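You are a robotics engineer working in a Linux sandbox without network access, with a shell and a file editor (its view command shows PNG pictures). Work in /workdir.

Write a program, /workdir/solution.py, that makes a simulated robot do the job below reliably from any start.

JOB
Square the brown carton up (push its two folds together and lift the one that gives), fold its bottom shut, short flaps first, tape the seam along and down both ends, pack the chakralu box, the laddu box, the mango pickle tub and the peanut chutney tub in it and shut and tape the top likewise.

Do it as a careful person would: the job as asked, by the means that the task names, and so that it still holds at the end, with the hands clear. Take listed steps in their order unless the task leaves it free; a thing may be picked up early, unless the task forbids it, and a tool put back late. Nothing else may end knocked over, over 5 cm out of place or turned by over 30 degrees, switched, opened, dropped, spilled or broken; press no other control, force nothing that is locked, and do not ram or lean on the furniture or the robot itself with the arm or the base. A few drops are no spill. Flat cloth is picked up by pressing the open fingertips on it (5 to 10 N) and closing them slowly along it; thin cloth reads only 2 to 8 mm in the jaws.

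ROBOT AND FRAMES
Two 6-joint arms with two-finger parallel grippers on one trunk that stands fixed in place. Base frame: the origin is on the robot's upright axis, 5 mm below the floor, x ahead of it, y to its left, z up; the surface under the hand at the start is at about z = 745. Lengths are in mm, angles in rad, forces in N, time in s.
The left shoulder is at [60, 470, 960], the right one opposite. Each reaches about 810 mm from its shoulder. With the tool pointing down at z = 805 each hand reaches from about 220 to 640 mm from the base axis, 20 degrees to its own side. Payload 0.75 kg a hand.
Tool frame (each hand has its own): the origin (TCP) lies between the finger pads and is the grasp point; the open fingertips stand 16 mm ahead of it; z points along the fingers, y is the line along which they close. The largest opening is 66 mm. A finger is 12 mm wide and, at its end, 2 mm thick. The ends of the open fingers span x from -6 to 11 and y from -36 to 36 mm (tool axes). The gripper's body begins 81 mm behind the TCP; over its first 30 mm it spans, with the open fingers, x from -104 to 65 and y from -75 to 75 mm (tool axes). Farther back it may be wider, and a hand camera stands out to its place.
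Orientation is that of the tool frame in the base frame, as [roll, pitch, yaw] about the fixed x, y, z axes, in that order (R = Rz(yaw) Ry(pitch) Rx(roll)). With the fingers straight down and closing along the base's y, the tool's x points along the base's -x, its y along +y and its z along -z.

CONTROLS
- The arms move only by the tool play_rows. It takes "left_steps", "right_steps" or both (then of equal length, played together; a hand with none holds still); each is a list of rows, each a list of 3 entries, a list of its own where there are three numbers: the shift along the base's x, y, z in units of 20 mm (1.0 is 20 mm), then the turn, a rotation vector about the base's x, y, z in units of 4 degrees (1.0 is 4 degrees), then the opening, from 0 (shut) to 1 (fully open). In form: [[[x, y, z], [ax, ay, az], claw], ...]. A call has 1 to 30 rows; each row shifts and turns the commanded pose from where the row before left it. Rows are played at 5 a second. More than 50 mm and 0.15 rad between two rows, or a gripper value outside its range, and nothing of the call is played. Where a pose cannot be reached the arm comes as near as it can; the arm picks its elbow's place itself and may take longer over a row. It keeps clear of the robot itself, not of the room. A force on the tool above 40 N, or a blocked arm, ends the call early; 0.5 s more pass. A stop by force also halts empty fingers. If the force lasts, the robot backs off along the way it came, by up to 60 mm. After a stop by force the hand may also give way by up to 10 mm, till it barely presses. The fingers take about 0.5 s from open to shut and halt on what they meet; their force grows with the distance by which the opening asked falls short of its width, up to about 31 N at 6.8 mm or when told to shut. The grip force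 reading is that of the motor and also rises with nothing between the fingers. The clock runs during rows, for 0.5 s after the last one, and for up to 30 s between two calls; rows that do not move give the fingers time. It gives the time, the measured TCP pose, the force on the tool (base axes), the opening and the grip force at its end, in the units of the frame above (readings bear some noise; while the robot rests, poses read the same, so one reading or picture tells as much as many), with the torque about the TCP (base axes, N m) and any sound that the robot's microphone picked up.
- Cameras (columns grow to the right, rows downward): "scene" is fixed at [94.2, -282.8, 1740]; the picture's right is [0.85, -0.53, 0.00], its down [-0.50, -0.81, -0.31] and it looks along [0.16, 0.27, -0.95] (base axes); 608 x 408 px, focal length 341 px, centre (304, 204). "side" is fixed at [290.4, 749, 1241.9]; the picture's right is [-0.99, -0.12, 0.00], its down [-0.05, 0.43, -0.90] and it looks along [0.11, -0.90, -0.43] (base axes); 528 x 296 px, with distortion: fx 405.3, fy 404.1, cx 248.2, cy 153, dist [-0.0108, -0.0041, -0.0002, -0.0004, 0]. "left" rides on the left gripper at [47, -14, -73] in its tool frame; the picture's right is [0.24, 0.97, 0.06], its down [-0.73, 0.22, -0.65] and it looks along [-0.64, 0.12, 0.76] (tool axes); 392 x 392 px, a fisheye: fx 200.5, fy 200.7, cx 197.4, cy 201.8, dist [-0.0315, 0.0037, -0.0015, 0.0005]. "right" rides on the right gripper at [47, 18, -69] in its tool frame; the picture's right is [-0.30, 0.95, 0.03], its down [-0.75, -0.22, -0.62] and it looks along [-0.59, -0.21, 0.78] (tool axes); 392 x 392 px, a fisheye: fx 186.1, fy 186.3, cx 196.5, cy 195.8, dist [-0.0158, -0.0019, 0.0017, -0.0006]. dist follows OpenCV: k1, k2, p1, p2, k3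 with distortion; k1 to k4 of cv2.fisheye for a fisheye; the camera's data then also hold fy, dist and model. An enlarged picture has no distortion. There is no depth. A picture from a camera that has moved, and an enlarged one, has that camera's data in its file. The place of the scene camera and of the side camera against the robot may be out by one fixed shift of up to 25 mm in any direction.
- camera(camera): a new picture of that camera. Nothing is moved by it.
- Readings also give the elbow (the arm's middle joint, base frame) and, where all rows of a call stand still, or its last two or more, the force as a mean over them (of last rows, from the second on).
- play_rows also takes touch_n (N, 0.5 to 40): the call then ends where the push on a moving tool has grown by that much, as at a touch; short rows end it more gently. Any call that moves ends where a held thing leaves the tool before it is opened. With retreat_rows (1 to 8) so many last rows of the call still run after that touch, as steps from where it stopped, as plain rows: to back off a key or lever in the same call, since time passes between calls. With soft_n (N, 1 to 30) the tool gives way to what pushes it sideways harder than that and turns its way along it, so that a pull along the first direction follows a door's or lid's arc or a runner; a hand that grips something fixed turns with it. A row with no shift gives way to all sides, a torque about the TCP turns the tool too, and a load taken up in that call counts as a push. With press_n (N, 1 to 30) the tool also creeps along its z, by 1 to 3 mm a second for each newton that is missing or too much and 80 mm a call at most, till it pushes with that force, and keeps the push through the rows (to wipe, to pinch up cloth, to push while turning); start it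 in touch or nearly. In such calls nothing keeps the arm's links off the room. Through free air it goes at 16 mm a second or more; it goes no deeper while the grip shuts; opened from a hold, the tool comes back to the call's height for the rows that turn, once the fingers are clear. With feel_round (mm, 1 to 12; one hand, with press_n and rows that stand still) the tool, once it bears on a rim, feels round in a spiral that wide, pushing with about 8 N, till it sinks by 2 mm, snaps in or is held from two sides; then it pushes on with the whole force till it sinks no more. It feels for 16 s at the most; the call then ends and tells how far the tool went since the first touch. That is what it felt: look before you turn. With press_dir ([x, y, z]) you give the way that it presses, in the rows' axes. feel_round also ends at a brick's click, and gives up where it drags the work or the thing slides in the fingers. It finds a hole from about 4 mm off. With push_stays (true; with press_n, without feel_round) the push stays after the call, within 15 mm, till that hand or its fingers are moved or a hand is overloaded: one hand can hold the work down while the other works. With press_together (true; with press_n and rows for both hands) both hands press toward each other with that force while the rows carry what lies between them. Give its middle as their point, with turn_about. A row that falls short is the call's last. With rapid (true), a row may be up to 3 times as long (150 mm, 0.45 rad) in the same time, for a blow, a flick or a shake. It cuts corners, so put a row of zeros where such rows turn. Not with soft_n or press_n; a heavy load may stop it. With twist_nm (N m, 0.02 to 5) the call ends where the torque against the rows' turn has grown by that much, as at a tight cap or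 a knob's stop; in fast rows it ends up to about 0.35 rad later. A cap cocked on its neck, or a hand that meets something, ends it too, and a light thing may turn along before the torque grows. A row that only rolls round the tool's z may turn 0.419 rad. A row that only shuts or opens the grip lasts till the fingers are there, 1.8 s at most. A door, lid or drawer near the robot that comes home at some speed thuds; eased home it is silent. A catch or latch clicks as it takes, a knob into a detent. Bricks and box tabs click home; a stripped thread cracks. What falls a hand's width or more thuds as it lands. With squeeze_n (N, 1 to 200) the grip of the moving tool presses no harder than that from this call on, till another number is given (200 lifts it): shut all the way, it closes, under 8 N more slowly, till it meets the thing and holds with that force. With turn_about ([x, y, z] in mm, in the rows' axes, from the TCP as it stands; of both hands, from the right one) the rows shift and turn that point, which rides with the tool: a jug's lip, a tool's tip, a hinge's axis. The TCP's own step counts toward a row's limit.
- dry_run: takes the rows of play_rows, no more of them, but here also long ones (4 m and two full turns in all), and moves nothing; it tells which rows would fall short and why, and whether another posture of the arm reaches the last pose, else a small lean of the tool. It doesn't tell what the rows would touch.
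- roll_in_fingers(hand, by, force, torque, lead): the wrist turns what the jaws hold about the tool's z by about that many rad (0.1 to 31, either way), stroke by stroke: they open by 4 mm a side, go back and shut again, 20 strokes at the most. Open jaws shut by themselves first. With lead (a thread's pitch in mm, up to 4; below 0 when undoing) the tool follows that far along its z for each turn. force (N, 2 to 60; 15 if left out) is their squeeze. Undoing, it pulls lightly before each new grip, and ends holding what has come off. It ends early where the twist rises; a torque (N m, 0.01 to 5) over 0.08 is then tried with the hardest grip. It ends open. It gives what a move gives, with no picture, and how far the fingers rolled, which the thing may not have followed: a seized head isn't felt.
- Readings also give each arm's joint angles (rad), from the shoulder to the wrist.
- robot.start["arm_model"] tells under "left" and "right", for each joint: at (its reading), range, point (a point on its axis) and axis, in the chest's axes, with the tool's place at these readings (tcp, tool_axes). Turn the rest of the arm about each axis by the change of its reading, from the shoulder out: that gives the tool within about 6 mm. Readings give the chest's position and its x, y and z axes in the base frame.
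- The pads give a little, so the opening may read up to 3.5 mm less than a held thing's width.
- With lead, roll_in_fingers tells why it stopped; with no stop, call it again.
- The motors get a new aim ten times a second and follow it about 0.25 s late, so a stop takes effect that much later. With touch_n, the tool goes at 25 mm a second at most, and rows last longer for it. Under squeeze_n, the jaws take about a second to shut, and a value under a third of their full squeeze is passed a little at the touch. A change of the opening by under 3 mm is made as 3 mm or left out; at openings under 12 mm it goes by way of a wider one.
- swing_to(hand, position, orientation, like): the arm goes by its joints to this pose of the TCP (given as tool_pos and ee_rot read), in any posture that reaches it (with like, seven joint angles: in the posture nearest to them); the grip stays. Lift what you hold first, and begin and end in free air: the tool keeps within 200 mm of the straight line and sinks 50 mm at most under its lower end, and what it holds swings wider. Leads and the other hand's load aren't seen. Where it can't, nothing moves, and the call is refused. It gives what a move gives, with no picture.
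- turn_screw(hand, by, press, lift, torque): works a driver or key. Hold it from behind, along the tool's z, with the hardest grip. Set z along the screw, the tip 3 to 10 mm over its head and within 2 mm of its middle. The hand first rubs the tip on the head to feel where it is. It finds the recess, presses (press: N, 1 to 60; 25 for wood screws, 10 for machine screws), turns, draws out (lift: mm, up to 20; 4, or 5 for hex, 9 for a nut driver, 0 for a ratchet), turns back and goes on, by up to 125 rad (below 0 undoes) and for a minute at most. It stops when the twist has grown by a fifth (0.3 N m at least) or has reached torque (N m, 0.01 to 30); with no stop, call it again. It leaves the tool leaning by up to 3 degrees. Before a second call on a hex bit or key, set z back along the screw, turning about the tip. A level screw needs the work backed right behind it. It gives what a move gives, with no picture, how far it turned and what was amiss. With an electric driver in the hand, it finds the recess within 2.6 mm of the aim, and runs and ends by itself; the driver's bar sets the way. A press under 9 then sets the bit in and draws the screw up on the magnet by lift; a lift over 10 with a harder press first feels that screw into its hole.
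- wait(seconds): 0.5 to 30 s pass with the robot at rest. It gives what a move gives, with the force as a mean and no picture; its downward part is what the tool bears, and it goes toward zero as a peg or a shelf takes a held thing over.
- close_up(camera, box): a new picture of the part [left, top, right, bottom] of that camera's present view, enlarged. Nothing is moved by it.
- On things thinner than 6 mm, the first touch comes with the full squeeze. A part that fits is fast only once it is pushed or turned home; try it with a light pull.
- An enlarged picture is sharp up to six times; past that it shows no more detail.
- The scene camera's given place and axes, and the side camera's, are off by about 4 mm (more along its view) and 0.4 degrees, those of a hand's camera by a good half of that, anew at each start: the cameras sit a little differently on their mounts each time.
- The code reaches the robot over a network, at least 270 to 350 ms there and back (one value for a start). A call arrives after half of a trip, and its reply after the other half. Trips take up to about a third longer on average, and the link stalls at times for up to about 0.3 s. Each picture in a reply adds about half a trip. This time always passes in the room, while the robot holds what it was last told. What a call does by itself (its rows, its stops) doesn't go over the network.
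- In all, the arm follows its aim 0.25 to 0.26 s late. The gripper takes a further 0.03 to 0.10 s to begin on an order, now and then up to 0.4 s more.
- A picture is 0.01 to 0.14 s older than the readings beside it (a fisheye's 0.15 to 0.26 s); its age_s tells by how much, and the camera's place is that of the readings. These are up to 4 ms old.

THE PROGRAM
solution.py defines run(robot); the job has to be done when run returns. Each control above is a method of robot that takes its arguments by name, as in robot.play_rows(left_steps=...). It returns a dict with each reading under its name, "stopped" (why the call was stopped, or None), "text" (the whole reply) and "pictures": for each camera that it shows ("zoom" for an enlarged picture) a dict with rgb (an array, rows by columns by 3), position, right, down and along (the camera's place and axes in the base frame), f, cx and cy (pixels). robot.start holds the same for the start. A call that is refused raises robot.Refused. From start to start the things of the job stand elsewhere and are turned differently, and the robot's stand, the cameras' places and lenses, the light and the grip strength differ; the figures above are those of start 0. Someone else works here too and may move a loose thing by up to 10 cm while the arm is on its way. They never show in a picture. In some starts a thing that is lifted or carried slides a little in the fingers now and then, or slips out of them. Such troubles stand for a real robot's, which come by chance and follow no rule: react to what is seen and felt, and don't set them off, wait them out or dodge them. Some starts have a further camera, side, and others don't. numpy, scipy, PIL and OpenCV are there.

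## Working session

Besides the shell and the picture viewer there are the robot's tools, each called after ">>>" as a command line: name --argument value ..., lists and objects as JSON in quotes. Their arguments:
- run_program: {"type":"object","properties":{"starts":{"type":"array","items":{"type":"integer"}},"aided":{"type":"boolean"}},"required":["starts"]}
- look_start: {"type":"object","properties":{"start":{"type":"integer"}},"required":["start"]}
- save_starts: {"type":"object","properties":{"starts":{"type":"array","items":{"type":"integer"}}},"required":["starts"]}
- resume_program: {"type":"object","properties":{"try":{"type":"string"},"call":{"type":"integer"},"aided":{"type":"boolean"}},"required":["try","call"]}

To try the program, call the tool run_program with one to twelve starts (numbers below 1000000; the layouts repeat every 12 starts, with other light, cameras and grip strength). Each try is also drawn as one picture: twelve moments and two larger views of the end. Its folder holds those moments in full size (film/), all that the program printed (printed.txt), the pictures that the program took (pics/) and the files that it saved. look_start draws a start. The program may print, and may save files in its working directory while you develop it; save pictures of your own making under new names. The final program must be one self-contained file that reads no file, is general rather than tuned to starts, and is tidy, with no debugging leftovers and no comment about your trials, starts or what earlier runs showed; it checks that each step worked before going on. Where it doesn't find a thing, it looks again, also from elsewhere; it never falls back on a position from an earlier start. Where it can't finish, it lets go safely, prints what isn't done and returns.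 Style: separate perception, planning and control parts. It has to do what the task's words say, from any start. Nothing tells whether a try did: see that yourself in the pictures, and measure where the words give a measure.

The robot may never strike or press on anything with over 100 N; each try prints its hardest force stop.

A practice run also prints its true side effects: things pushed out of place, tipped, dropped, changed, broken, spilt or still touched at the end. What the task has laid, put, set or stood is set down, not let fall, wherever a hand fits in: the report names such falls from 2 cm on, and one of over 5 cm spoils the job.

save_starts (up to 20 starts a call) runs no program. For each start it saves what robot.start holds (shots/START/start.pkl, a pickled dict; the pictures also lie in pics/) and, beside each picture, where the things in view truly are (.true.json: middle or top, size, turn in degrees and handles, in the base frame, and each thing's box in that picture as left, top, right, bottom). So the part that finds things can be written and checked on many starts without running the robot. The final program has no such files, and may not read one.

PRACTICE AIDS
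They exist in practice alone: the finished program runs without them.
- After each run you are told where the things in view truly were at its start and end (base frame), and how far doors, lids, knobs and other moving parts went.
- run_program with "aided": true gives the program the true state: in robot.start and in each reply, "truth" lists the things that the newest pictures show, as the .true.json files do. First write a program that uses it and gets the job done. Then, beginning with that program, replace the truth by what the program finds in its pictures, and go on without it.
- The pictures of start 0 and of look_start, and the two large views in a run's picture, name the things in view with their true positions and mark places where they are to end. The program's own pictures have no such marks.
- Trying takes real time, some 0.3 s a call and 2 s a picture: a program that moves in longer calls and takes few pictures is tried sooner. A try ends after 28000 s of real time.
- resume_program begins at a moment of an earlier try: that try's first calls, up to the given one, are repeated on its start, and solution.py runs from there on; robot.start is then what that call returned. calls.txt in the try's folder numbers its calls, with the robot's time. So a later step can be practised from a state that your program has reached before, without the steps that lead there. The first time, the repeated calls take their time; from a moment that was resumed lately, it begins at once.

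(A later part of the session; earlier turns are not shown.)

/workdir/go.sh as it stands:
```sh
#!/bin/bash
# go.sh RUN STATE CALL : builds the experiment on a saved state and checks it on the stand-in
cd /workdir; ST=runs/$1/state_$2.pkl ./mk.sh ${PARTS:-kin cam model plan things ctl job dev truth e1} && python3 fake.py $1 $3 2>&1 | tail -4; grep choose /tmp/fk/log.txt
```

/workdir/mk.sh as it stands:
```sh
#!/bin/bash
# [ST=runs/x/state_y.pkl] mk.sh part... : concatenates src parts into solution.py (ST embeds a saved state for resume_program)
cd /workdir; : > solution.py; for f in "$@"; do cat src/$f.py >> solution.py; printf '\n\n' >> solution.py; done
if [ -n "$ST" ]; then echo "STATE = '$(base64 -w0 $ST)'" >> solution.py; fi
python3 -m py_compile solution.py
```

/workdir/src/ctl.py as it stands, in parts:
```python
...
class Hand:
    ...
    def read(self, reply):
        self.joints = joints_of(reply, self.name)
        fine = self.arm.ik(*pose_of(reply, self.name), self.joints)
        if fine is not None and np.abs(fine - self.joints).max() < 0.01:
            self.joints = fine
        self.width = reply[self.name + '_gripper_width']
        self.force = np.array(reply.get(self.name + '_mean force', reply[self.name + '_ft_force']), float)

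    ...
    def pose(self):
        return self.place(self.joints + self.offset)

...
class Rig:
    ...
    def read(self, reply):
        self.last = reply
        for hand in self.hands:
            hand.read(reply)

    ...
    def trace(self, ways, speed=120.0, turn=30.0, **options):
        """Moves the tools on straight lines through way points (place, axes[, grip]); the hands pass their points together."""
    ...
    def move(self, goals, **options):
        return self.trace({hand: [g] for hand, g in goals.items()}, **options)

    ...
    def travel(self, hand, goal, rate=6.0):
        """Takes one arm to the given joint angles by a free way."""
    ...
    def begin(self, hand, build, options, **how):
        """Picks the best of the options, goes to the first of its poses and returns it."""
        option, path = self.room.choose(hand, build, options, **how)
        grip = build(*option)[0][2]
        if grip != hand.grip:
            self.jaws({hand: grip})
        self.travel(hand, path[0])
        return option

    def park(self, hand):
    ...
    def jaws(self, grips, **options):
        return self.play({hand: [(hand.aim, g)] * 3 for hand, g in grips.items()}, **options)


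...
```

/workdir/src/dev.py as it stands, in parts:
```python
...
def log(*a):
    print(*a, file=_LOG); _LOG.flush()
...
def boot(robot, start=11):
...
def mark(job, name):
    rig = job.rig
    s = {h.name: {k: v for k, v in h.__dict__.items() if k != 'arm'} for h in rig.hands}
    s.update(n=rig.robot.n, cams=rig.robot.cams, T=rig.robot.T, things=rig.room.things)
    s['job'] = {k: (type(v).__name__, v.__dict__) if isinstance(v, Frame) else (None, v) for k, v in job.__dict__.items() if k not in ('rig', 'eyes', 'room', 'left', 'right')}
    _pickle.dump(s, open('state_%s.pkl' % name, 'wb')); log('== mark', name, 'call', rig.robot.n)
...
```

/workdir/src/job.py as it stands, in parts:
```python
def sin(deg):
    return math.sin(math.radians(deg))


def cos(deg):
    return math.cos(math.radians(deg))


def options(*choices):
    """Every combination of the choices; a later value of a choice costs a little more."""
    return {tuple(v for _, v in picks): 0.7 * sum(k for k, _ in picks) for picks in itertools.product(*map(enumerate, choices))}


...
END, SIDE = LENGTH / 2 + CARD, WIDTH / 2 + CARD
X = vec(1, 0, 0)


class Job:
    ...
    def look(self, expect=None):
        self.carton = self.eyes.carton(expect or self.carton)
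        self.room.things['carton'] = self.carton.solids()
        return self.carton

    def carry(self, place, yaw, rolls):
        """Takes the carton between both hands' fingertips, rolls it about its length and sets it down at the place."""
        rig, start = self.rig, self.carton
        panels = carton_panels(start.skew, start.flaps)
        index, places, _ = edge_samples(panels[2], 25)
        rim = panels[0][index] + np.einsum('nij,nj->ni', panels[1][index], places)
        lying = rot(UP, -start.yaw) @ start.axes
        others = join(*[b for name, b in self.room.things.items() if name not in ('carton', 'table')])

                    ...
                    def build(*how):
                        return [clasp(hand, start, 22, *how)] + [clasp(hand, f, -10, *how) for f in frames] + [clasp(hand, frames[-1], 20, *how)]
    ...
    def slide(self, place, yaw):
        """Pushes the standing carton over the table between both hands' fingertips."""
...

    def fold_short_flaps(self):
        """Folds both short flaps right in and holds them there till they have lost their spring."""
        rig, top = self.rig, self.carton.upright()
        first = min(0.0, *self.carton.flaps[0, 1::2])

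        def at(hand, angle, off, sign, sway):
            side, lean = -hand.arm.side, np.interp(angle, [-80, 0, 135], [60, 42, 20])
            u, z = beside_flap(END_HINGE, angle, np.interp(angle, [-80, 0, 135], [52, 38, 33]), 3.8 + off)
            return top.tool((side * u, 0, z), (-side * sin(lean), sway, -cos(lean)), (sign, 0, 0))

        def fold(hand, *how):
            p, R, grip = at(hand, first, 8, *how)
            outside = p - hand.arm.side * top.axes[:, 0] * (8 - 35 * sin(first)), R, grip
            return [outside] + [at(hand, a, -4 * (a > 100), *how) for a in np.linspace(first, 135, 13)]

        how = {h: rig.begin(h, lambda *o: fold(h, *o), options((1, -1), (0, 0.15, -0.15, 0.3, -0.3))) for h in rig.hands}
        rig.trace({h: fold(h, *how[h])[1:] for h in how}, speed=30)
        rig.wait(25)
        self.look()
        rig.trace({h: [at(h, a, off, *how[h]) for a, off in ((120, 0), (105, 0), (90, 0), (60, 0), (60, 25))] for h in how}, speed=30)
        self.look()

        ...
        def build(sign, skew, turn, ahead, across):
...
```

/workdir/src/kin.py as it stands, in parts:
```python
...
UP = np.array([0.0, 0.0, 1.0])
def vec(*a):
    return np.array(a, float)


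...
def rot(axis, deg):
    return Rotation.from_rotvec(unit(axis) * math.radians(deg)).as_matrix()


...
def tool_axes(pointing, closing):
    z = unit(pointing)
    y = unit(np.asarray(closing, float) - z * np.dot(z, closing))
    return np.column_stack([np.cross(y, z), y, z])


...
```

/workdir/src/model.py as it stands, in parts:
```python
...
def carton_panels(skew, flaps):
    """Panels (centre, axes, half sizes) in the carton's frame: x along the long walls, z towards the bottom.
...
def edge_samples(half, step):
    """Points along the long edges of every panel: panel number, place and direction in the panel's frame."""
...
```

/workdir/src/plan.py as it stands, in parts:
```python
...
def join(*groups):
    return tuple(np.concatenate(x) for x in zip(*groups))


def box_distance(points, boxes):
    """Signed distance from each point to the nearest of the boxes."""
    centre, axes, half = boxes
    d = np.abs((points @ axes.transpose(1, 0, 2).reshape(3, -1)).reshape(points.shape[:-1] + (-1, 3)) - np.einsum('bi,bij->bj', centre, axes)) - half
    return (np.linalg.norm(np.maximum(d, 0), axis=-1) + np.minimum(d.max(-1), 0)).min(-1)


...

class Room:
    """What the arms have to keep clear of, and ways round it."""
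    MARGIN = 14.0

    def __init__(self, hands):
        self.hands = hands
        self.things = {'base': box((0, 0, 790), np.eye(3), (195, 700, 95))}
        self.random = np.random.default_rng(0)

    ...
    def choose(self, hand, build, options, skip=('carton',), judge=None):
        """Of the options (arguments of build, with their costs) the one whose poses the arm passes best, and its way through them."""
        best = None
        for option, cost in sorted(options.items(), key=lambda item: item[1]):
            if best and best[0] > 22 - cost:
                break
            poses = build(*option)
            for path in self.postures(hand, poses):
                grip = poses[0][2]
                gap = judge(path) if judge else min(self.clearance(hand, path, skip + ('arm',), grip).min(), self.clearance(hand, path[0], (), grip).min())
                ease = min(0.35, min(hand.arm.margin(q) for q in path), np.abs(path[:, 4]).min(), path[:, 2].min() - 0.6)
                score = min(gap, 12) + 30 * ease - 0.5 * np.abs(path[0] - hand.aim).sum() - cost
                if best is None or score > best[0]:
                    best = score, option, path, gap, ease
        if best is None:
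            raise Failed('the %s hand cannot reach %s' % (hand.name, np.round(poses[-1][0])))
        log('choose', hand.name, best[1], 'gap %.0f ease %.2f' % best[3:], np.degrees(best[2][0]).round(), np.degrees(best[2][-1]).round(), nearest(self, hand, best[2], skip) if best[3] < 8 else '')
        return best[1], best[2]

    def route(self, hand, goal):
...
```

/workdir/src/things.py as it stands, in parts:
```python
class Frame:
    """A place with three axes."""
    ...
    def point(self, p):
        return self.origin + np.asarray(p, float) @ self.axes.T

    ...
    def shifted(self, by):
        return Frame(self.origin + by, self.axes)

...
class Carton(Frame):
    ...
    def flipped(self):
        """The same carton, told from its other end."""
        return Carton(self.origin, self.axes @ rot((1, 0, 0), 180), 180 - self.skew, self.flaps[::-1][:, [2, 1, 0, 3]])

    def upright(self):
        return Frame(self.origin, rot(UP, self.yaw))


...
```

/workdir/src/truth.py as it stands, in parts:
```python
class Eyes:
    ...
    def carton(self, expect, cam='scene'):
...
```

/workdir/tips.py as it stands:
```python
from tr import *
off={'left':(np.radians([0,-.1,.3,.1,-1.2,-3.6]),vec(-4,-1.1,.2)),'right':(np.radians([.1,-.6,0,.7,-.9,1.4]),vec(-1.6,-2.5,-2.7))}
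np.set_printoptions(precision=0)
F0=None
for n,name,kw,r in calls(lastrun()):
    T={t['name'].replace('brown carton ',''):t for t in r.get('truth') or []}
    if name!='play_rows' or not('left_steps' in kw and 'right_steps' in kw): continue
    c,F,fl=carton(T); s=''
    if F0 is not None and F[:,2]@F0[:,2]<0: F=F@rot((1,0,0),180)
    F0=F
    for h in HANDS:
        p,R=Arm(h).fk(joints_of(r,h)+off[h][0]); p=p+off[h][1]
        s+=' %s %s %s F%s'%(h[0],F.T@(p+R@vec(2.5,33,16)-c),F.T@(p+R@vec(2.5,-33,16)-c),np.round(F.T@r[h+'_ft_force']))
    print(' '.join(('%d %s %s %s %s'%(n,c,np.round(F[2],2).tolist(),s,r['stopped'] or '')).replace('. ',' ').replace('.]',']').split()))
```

```bash
cd /workdir; python3 tips.py
```

```text
172 [407 -56 868] [0.0, 0.0, 1.0] l [-141 50 -2] [-142 -16 -2] F[10 3 -6] r [137 -16 -3] [137 50 -2] F[ -3 -14 0]
176 [412 -60 869] [0.01, -0.0, 1.0] l [-116 -4 0] [-116 58 22] F[-25 -2 4] r [116 60 12] [115 -2 34] F[16 19 -5]
177 [413 -63 879] [0.05, -0.01, 1.0] l [-116 -4 14] [-116 58 37] F[-16 -1 -8] r [115 60 13] [115 -2 34] F[12 8 -7]
178 [414 -65 868] [0.0, -0.0, 1.0] l [-115 30 34] [-98 86 65] F[ 5 -0 -6] r [114 30 50] [ 95 -32 63] F[12 16 -2]
179 [414 -66 868] [-0.0, -0.0, 1.0] l [-114 34 47] [-99 86 85] F[11 0 -6] r [103 32 64] [ 84 -31 68] F[ 9 16 -4]
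180 [414 -66 868] [-0.0, -0.0, 1.0] l [-116 37 51] [-102 83 97] F[10 -0 -5] r [101 33 77] [ 82 -30 71] F[ 7 15 -3]
181 [414 -66 868] [-0.0, -0.0, 1.0] l [-117 41 50] [-106 79 103] F[3 1 5] r [98 32 84] [ 80 -30 69] F[ 9 15 -3]
182 [414 -66 868] [-0.0, -0.0, 1.0] l [-119 44 47] [-109 75 104] F[4 0 6] r [94 31 89] [ 77 -28 65] F[ 6 13 -4]
183 [415 -64 868] [0.0, 0.0, 1.0] l [-118 44 41] [-111 67 103] F[ 3 -2 4] r [93 26 97] [ 77 -29 65] F[ 6 11 1]
184 [416 -63 868] [0.0, 0.0, 1.0] l [-119 43 31] [-115 58 95] F[ 3 -1 4] r [ 92 18 109] [ 76 -30 68] F[6 7 8]
185 [418 -61 868] [-0.0, -0.0, 1.0] l [-119 39 20] [-118 44 86] F[-2 -2 4] r [ 92 8 118] [ 77 -33 69] F[ 5 5 21]
186 [423 -56 868] [-0.0, -0.01, 1.0] l [-119 32 4] [-120 29 70] F[ 1 -0 -4] r [ 93 -2 127] [ 77 -34 72] F[-2 -4 4] stopped in row 3 (right hand): the force on the tool passed its limit at 40 N (the readings are from after the stop); the commanded pose is now the measured one
187 [425 -65 874] [-0.06, 0.0, 1.0] l [-139 40 -33] [-148 27 31] F[-0 1 -5] r [ 96 -13 128] [ 86 -32 65] F[-0 -3 4] stopped in row 15 (right hand): the force on the tool passed its limit at 40 N (the readings are from after the stop); the commanded pose is now the measured one
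```

```bash
cd /workdir; cat > src/e1.py <<'EOF'
def run(robot):
    robot, rig, job = boot(robot)
    job.slide(vec(410, -30), -78); mark(job, 'straight')
    for up in (1, -1):
      for lean in (0.0, 0.15, 0.27, 0.4, 0.6, 1.0):
        top = job.carton.upright()
        def at(h, gap, z):
            side = -h.arm.side
            A = top.axes @ tool_axes((-side, 0, -lean), (0, side * up, 0))
            return top.point((side * (END + gap), 0, z)) - A @ vec(up * min(6, 30 * lean), 0, 16), A, 1.0
        try:
            for h in rig.hands: rig.begin(h, lambda: [at(h, 22, 8), at(h, -10, 8), at(h, -10, 28)], {(): 0})
        except Failed as e:
            log(up, lean, e); continue
        def slip():
            T = robot.T; c = (np.array(T['brown carton']['centre']) + T['back wall']['centre']) / 2
            return np.array([(h.pose[0] + 16 * h.pose[1][:, 2])[2] - T[h.name + ' wall']['centre'][2] for h in rig.hands]), [T[h.name + ' wall']['centre'][2] for h in rig.hands]
        rig.move({h: at(h, -10, 8) for h in rig.hands}, speed=30); a = slip()
        rig.move({h: at(h, -10, 28) for h in rig.hands}, speed=30); b = slip()
        log('RES', '+x' if up > 0 else '-x', lean, 'true lean', [round(-math.degrees(math.asin(h.pose[1][2, 2]))) for h in rig.hands], 'slip', b[0] - a[0], a[1], b[1])
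        rig.trace({h: [at(h, -10, 8), at(h, 22, 8)] for h in rig.hands}, speed=30)
        job.look()
EOF
./go.sh 063_start11 back 171 | grep -v choose
```

```text
0.8 s
fake ok
```

>>> resume_program --try "063_start11" --call 171 --aided true

```text
start 11: the program ran to its end; ended at 648 s after 81 calls; force stops 0; side effects: none; picture: runs/065_start11/film.png
truly, at the start (base frame, mm): brown carton middle [446.0, 51.0, 744.0], turned -79.0 degrees; chakralu box middle [569.0, 262.0, 762.0], turned -157.0 degrees; brown carton inside top [402.0, 43.0, 820.0], turned -79.0 degrees; laddu box middle [435.0, 315.0, 760.0], turned -155.0 degrees; mango pickle tub middle [531.0, -264.0, 761.0], turned -56.0 degrees; peanut chutney tub middle [350.0, -313.0, 761.0], turned -83.0 degrees; brown carton back bottom flap middle [386.0, -113.0, 753.0], turned to 0.0 degrees (shut 90.0, open 0.0); brown carton back wall middle [474.0, -96.0, 753.0], turned to 178.0 degrees (shut 90.0, open 0.0); brown carton left bottom flap middle [356.0, 70.0, 750.0], turned to 0.0 degrees (shut 90.0, open 0.0); brown carton front bottom flap middle [359.0, 35.0, 744.0], turned to 0.0 degrees (shut 90.0, open 0.0); brown carton left wall middle [440.0, 85.0, 750.0], turned to 2.0 degrees (shut 90.0, open 0.0); brown carton back top flap middle [561.0, -80.0, 753.0], turned to 0.0 degrees (shut 90.0, open 0.0); brown carton left top flap middle [523.0, 101.0, 750.0], turned to 0.0 degrees (shut 90.0, open 0.0); brown carton front top flap middle [533.0, 67.0, 744.0], turned to 0.0 degrees (shut 90.0, open 0.0); red tape gun middle [482.0, -432.0, 771.0], turned -3.0 degrees
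truly, at the end (base frame, mm): brown carton middle [325.0, -78.0, 868.0], turned -80.0 degrees; chakralu box middle [569.0, 262.0, 762.0], turned -157.0 degrees; brown carton inside top [401.0, -64.0, 913.0], turned -80.0 degrees; laddu box middle [435.0, 315.0, 760.0], turned -155.0 degrees; mango pickle tub middle [534.0, -264.0, 761.0], turned -56.0 degrees; peanut chutney tub middle [350.0, -313.0, 761.0], turned -83.0 degrees; brown carton right wall middle [421.0, -174.0, 868.0], turned to 90.0 degrees (shut 90.0, open 0.0); brown carton left wall middle [381.0, 46.0, 868.0], turned to 90.0 degrees (shut 90.0, open 0.0); brown carton left bottom flap middle [388.0, 8.0, 915.0], turned to 89.8 degrees (shut 90.0, open 0.0); brown carton right bottom flap middle [414.0, -137.0, 915.0], turned to 89.8 degrees (shut 90.0, open 0.0); brown carton right top flap middle [421.0, -174.0, 783.0], turned to -0.0 degrees (shut 90.0, open 0.0); brown carton left top flap middle [381.0, 46.0, 783.0], turned to 0.0 degrees (shut 90.0, open 0.0); brown carton back bottom flap middle [439.0, -57.0, 919.0], turned to 90.2 degrees (shut 90.0, open 0.0); brown carton front bottom flap middle [363.0, -71.0, 919.0], turned to 90.1 degrees (shut 90.0, open 0.0); brown carton back wall middle [477.0, -50.0, 868.0], turned to 90.0 degrees (shut 90.0, open 0.0); brown carton front top flap middle [325.0, -78.0, 779.0], turned to -1.0 degrees (shut 90.0, open 0.0)
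truly, parts that move: brown carton back bottom flap turns from 90 (shut) to 0 (open) degrees: 0 at the start, 0 to 90.3 on the way, 90.2 at the end; brown carton back wall turns from 90 (shut) to 0 (open) degrees: 178 at the start, 90 to 178 on the way, 90 at the end; brown carton left bottom flap turns from 90 (shut) to 0 (open) degrees: 0 at the start, 0 to 90 on the way, 89.8 at the end; brown carton front bottom flap turns from 90 (shut) to 0 (open) degrees: 0 at the start, 0 to 90.2 on the way, 90.1 at the end; brown carton left wall turns from 90 (shut) to 0 (open) degrees: 2 at the start, 2 to 90 on the way, 90 at the end; brown carton back top flap turns from 90 (shut) to 0 (open) degrees: 0 at the start, 0 to 3.4 on the way, 1.2 at the end; brown carton left top flap turns from 90 (shut) to 0 (open) degrees: 0 at the start, 0 to 0 on the way, 0 at the end; brown carton front top flap turns from 90 (shut) to 0 (open) degrees: 0 at the start, -2 to 1.2 on the way, -1 at the end
```

```bash
cd /workdir; grep -v "choose\|carton" $(ls -dt runs/* | head -1)/log.txt
```

```text
== mark straight call 175
RES +x 0.0 true lean [0, 0] slip [-0.4 -0.6] [868.0, 868.0] [885.0, 888.0]
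RES +x 0.15 true lean [9, 9] slip [-0.5 -0.4] [868.0, 868.0] [883.0, 886.0]
RES +x 0.27 true lean [16, 16] slip [-0.7 -0.4] [868.0, 868.0] [881.0, 885.0]
RES +x 0.4 true lean [23, 23] slip [21.1 20. ] [868.0, 868.0] [868.0, 868.0]
RES +x 0.6 true lean [32, 32] slip [20.4 18.9] [868.0, 868.0] [868.0, 868.0]
RES +x 1.0 true lean [46, 46] slip [21.  18.4] [868.0, 868.0] [868.0, 868.0]
RES -x 0.0 true lean [1, 0] slip [-0.3 -0.9] [868.0, 868.0] [884.0, 887.0]
RES -x 0.15 true lean [10, 9] slip [0.3 0.1] [868.0, 868.0] [882.0, 885.0]
RES -x 0.27 true lean [16, 16] slip [ 0.4 -0.1] [868.0, 868.0] [883.0, 883.0]
RES -x 0.4 true lean [23, 22] slip [19.7 20.6] [868.0, 868.0] [868.0, 868.0]
RES -x 0.6 true lean [32, 32] slip [20.8 18.9] [868.0, 868.0] [868.0, 868.0]
RES -x 1.0 true lean [46, 46] slip [21.7 18.9] [868.0, 868.0] [868.0, 868.0]
```

```bash
cd /workdir
python3 - <<'EOF'
s=open('/workdir/src/job.py').read()
a=s.index("    def carry("); b=s.index("    def fold_short_flaps")
s=s[:a]+'''    def carry(self, goals):
        """Takes the carton between both hands' fingertips to the first of the goals (place, yaw, roll about its length) that the hands have room for."""
        rig, start = self.rig, self.carton
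        panels = carton_panels(start.skew, start.flaps)
        index, places, _ = edge_samples(panels[2], 25)
        rim = panels[0][index] + np.einsum('nij,nj->ni', panels[1][index], places)
        lying = rot(UP, -start.yaw) @ start.axes
        others = join(*[b for name, b in self.room.things.items() if name not in ('carton', 'table')])

        def way(place, yaw, roll, lift):
            frames = [start]
            for t in np.linspace(0, 1, 3 + abs(roll) // 10):
                axes = rot(UP, start.yaw + (yaw - start.yaw) * t * t) @ rot(X, roll * t) @ lying
                xy = start.origin[:2] + (place - start.origin[:2]) * min(1.0, 2 * t)
                frames.append(Frame((*xy, self.table + lift - (rim @ axes[2]).min()), axes))
            return frames + [frames[-1].shifted(-lift * UP)]

        def clasp(hand, frames, pair, down, away):
            side, spot = -hand.arm.side, np.clip(frames[0].axes[2] + frames[-1].axes[2], -1, 1)[1:] * (34, 27 - 18 * abs(sin(pair)))
            poses = []
            for frame, gap in zip(frames[:1] + frames + frames[-1:], [22] + [-10] * len(frames) + [20]):
                closing = frame.axes @ vec(0, cos(pair), sin(pair))
                across = np.cross(closing, frame.axes[:, 0])
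                lean = np.clip((away * np.cross(UP, frame.axes[:, 0]) - down * UP) @ across, -down, down)
                R = tool_axes(-side * frame.axes[:, 0] + across * lean, closing)
                corner = vec(np.clip(-30 * side * R[:, 0] @ frame.axes[:, 0], -6, 6), 0, 16)
                poses.append((frame.point((side * (END + gap), *spot)) - R @ corner, R, 1.0))
            return poses

        def plan(place, yaw, roll):
            room, frames = max(((min(10, min(box_distance(f.point(rim), others).min() for f in frames[2:])), frames)
                                for frames in (way(place, yaw, roll, lift) for lift in ((14, 45, 70) if roll else (0,)))), key=lambda item: item[0])
            chosen = {}
            for hand in rig.hands[::-1]:
                leans = (HEAD_ON,) if roll or hand is self.left else (0.8, 1.2)
                chosen[hand] = self.room.choose(hand, lambda *how: clasp(hand, frames, *how), options((0, 180, -20, 160, 20, 200, -40, 140, 40, 220)[:10 if roll else 2], leans, (0.2, 0.0), price=0.3))
            return min(room, *[min(c.gap, 60 * c.ease) for c in chosen.values()]), frames[-1], chosen

        _, end, chosen = best_of(plan, goals, enough=7)
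        rig.jaws({h: 1.0 for h in rig.hands})
        for hand, choice in chosen.items():
            rig.travel(hand, choice.path[0])
        rig.move({h: c.poses[1] for h, c in chosen.items()}, speed=30)
        rig.trace({h: c.poses[2:-1] for h, c in chosen.items()}, speed=40, turn=18)
        rig.move({h: c.poses[-1] for h, c in chosen.items()}, speed=30)
        end = Carton(end.origin, end.axes, 90.0, start.flaps)
        self.look(end.flipped() if end.axes[2, 2] < -0.5 else end)

'''+s[b:]
s=s.replace('''def options(*choices):''','''def best_of(plan, cases, enough):
    """The first plan that scores enough, or else the best one; a plan begins with its score."""
    best, failure = None, None
    for case in cases:
        try:
            made = plan(*case)
        except Failed as error:
            failure = error
            continue
        if best is None or made[0] > best[0]:
            best = made
        if best[0] >= enough:
            break
    if best is None:
        raise failure
    log('best_of', case, '%.0f' % best[0])
    return best


def options(*choices, price=0.7):''').replace("0.7 * sum(k","price * sum(k")
s=s.replace("X = vec(1, 0, 0)\n","X = vec(1, 0, 0)\nHEAD_ON = 0.24\n")
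open('/workdir/src/job.py','w').write(s)
s=open('/workdir/src/plan.py').read()
s=s.replace("best = score, option, path, gap, ease","best = Choice(score, option, path, gap, ease, poses)").replace("% best[3:]","% best[3:5]").replace("        return best[1], best[2]\n","        return best\n")
s=s.replace("class Room:","Choice = collections.namedtuple('Choice', 'score option path gap ease poses')\n\n\nclass Room:")
open('/workdir/src/plan.py','w').write(s)
s=open('/workdir/src/ctl.py').read()
s=s.replace("""        option, path = self.room.choose(hand, build, options, **how)
        grip = build(*option)[0][2]
        if grip != hand.grip:
            self.jaws({hand: grip})
        self.travel(hand, path[0])
        return option
""","""        choice = self.room.choose(hand, build, options, **how)
        if choice.poses[0][2] != hand.grip:
            self.jaws({hand: choice.poses[0][2]})
        self.travel(hand, choice.path[0])
        return choice.option
""")
open('/workdir/src/ctl.py','w').write(s)
s=open('/workdir/src/kin.py').read()
open('/workdir/src/kin.py','w').write('import collections\n'+s)
EOF
cat > src/e1.py <<'EOF'
def run(robot):
    robot, rig, job = boot(robot)
    places = [(vec(415, y), yaw) for yaw in (-70, -80) for y in (-30, 0, -60, 30)]
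    job.carry([(p, a, r) for p, a in places for r in (90, -90)]); mark(job, "lying")
    job.carry([(p, a, -90 if job.carton.axes[2, 1] < 0 else 90) for p, a in places]); mark(job, "over")
    job.carry([(vec(405, -32), -60, 0)]); mark(job, "open")
EOF
./go.sh 063_start11 back 171; grep best_of /tmp/fk/log.txt
```

```text
2.6 s
fake ok
choose right (0, 0.24, 0.2) gap 13 ease 0.27 [13. 55. 63. 72. 95. 59.] [ 13.  49.  99.  94.  88. -58.] 
choose left (-40, 0.24, 0.2) gap 21 ease 0.35 [ 39.  33. 130. -28. -73.  48.] [ 45.  33. 135. -16. -71. -48.] 
choose right (0, 0.24, 0.2) gap -3 ease 0.26 [ 13.  55.  83.  94.  87. -49.] [  14.   51.   91.   77.   83. -142.] ([('mango pickle tub', -3, 0, 24)], 29)
choose left (180, 0.24, 0.2) gap 23 ease 0.35 [ 37.  40. 130. -22. -81.  94.] [ 42.  38. 133. -30. -68.   5.] 
choose right (-20, 0.24, 0.2) gap 2 ease 0.24 [ 13.  52.  88.  92.  82. -30.] [  17.   56.   84.   80.   87. -121.] ([('mango pickle tub', 2, 0, 24)], 29)
choose left (180, 0.24, 0.2) gap 23 ease 0.35 [ 37.  40. 130. -22. -81.  94.] [ 37.  37. 137. -34. -71.   4.] 
choose right (0, 0.24, 0.2) gap -3 ease 0.26 [ 13.  55.  83.  94.  87. -49.] [  10.   50.   93.   74.   85. -143.] ([('mango pickle tub', -3, 0, 24)], 29)
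choose left (180, 0.24, 0.2) gap 23 ease 0.35 [ 37.  40. 130. -22. -81.  94.] [ 46.  38. 129. -26. -65.   6.] 
choose right (-20, 0.24, 0.2) gap 2 ease 0.21 [ 13.  52.  88.  92.  82. -30.] [  20.   58.   81.   82.   86. -118.] ([('mango pickle tub', 2, 0, 24)], 29)
choose left (180, 0.24, 0.2) gap 23 ease 0.35 [ 37.  40. 130. -22. -81.  94.] [ 31.  37. 140. -39. -74.   2.] 
choose right (-20, 0.24, 0.2) gap 2 ease 0.32 [ 13.  52.  88.  92.  82. -30.] [  14.   49.  103.   87.   82. -132.] ([('mango pickle tub', 2, 0, 24), ('peanut chutney tub', 7, 28, 40)], 29)
choose left (180, 0.24, 0.2) gap 23 ease 0.35 [ 37.  40. 130. -22. -81.  94.] [ 32.  39. 126. -52. -67.  12.] 
choose right (-20, 0.24, 0.2) gap 2 ease 0.32 [ 13.  52.  88.  92.  82. -30.] [  18.   50.  101.   90.   80. -131.] ([('mango pickle tub', 2, 0, 24)], 29)
choose left (180, 0.24, 0.2) gap 23 ease 0.35 [ 37.  40. 130. -22. -81.  94.] [ 27.  38. 129. -56. -69.  11.] 
choose right (-20, 0.24, 0.2) gap 1 ease 0.32 [ 13.  52.  88.  92.  82. -30.] [  10.   49.  105.   83.   84. -133.] ([('mango pickle tub', 2, 0, 24), ('peanut chutney tub', 1, 27, 40)], 29)
choose left (180, 0.24, 0.2) gap 23 ease 0.35 [ 37.  40. 130. -22. -81.  94.] [ 36.  40. 122. -48. -64.  13.] 
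choose right (-20, 0.24, 0.2) gap 2 ease 0.32 [ 13.  52.  88.  92.  82. -30.] [  22.   51.   99.   93.   78. -129.] ([('mango pickle tub', 2, 0, 24)], 29)
choose left (180, 0.24, 0.2) gap 23 ease 0.35 [ 37.  40. 130. -22. -81.  94.] [ 22.  38. 132. -61. -71.   9.] 
choose right (180, 0.8, 0.2) gap 25 ease 0.34 [  22.   45.   81.   58.   67. -119.] [  19.   51.   69.   51.   79. -120.] 
choose left (0, 0.24, 0.2) gap -2 ease 0.35 [ 31.  38. 133. -41. -69.   6.] [ 49.  37. 135. -12. -69.   2.] ([('base', -2, 10, 45)], 11)
best_of (array([415., -30.]), -70, 90) 10
best_of (array([415.,  30.]), -80, 90) 2
best_of (array([405., -32.]), -60, 0) -2
```

```bash
cd /workdir && wc -l src/*.py
```

```text
   47 src/cam.py
  187 src/ctl.py
   97 src/dev.py
    6 src/e1.py
    8 src/e_chain.py
   35 src/e_gun.py
   41 src/e_long.py
   19 src/e_out.py
   15 src/e_shift.py
   21 src/e_short.py
   33 src/e_sq.py
   24 src/e_t1.py
   13 src/e_tape1.py
   24 src/e_tape2.py
   15 src/eg.py
  263 src/job.py
  134 src/kin.py
   59 src/model.py
  146 src/plan.py
   80 src/rig0.py
   77 src/things.py
   45 src/truth.py
 1389 total
```

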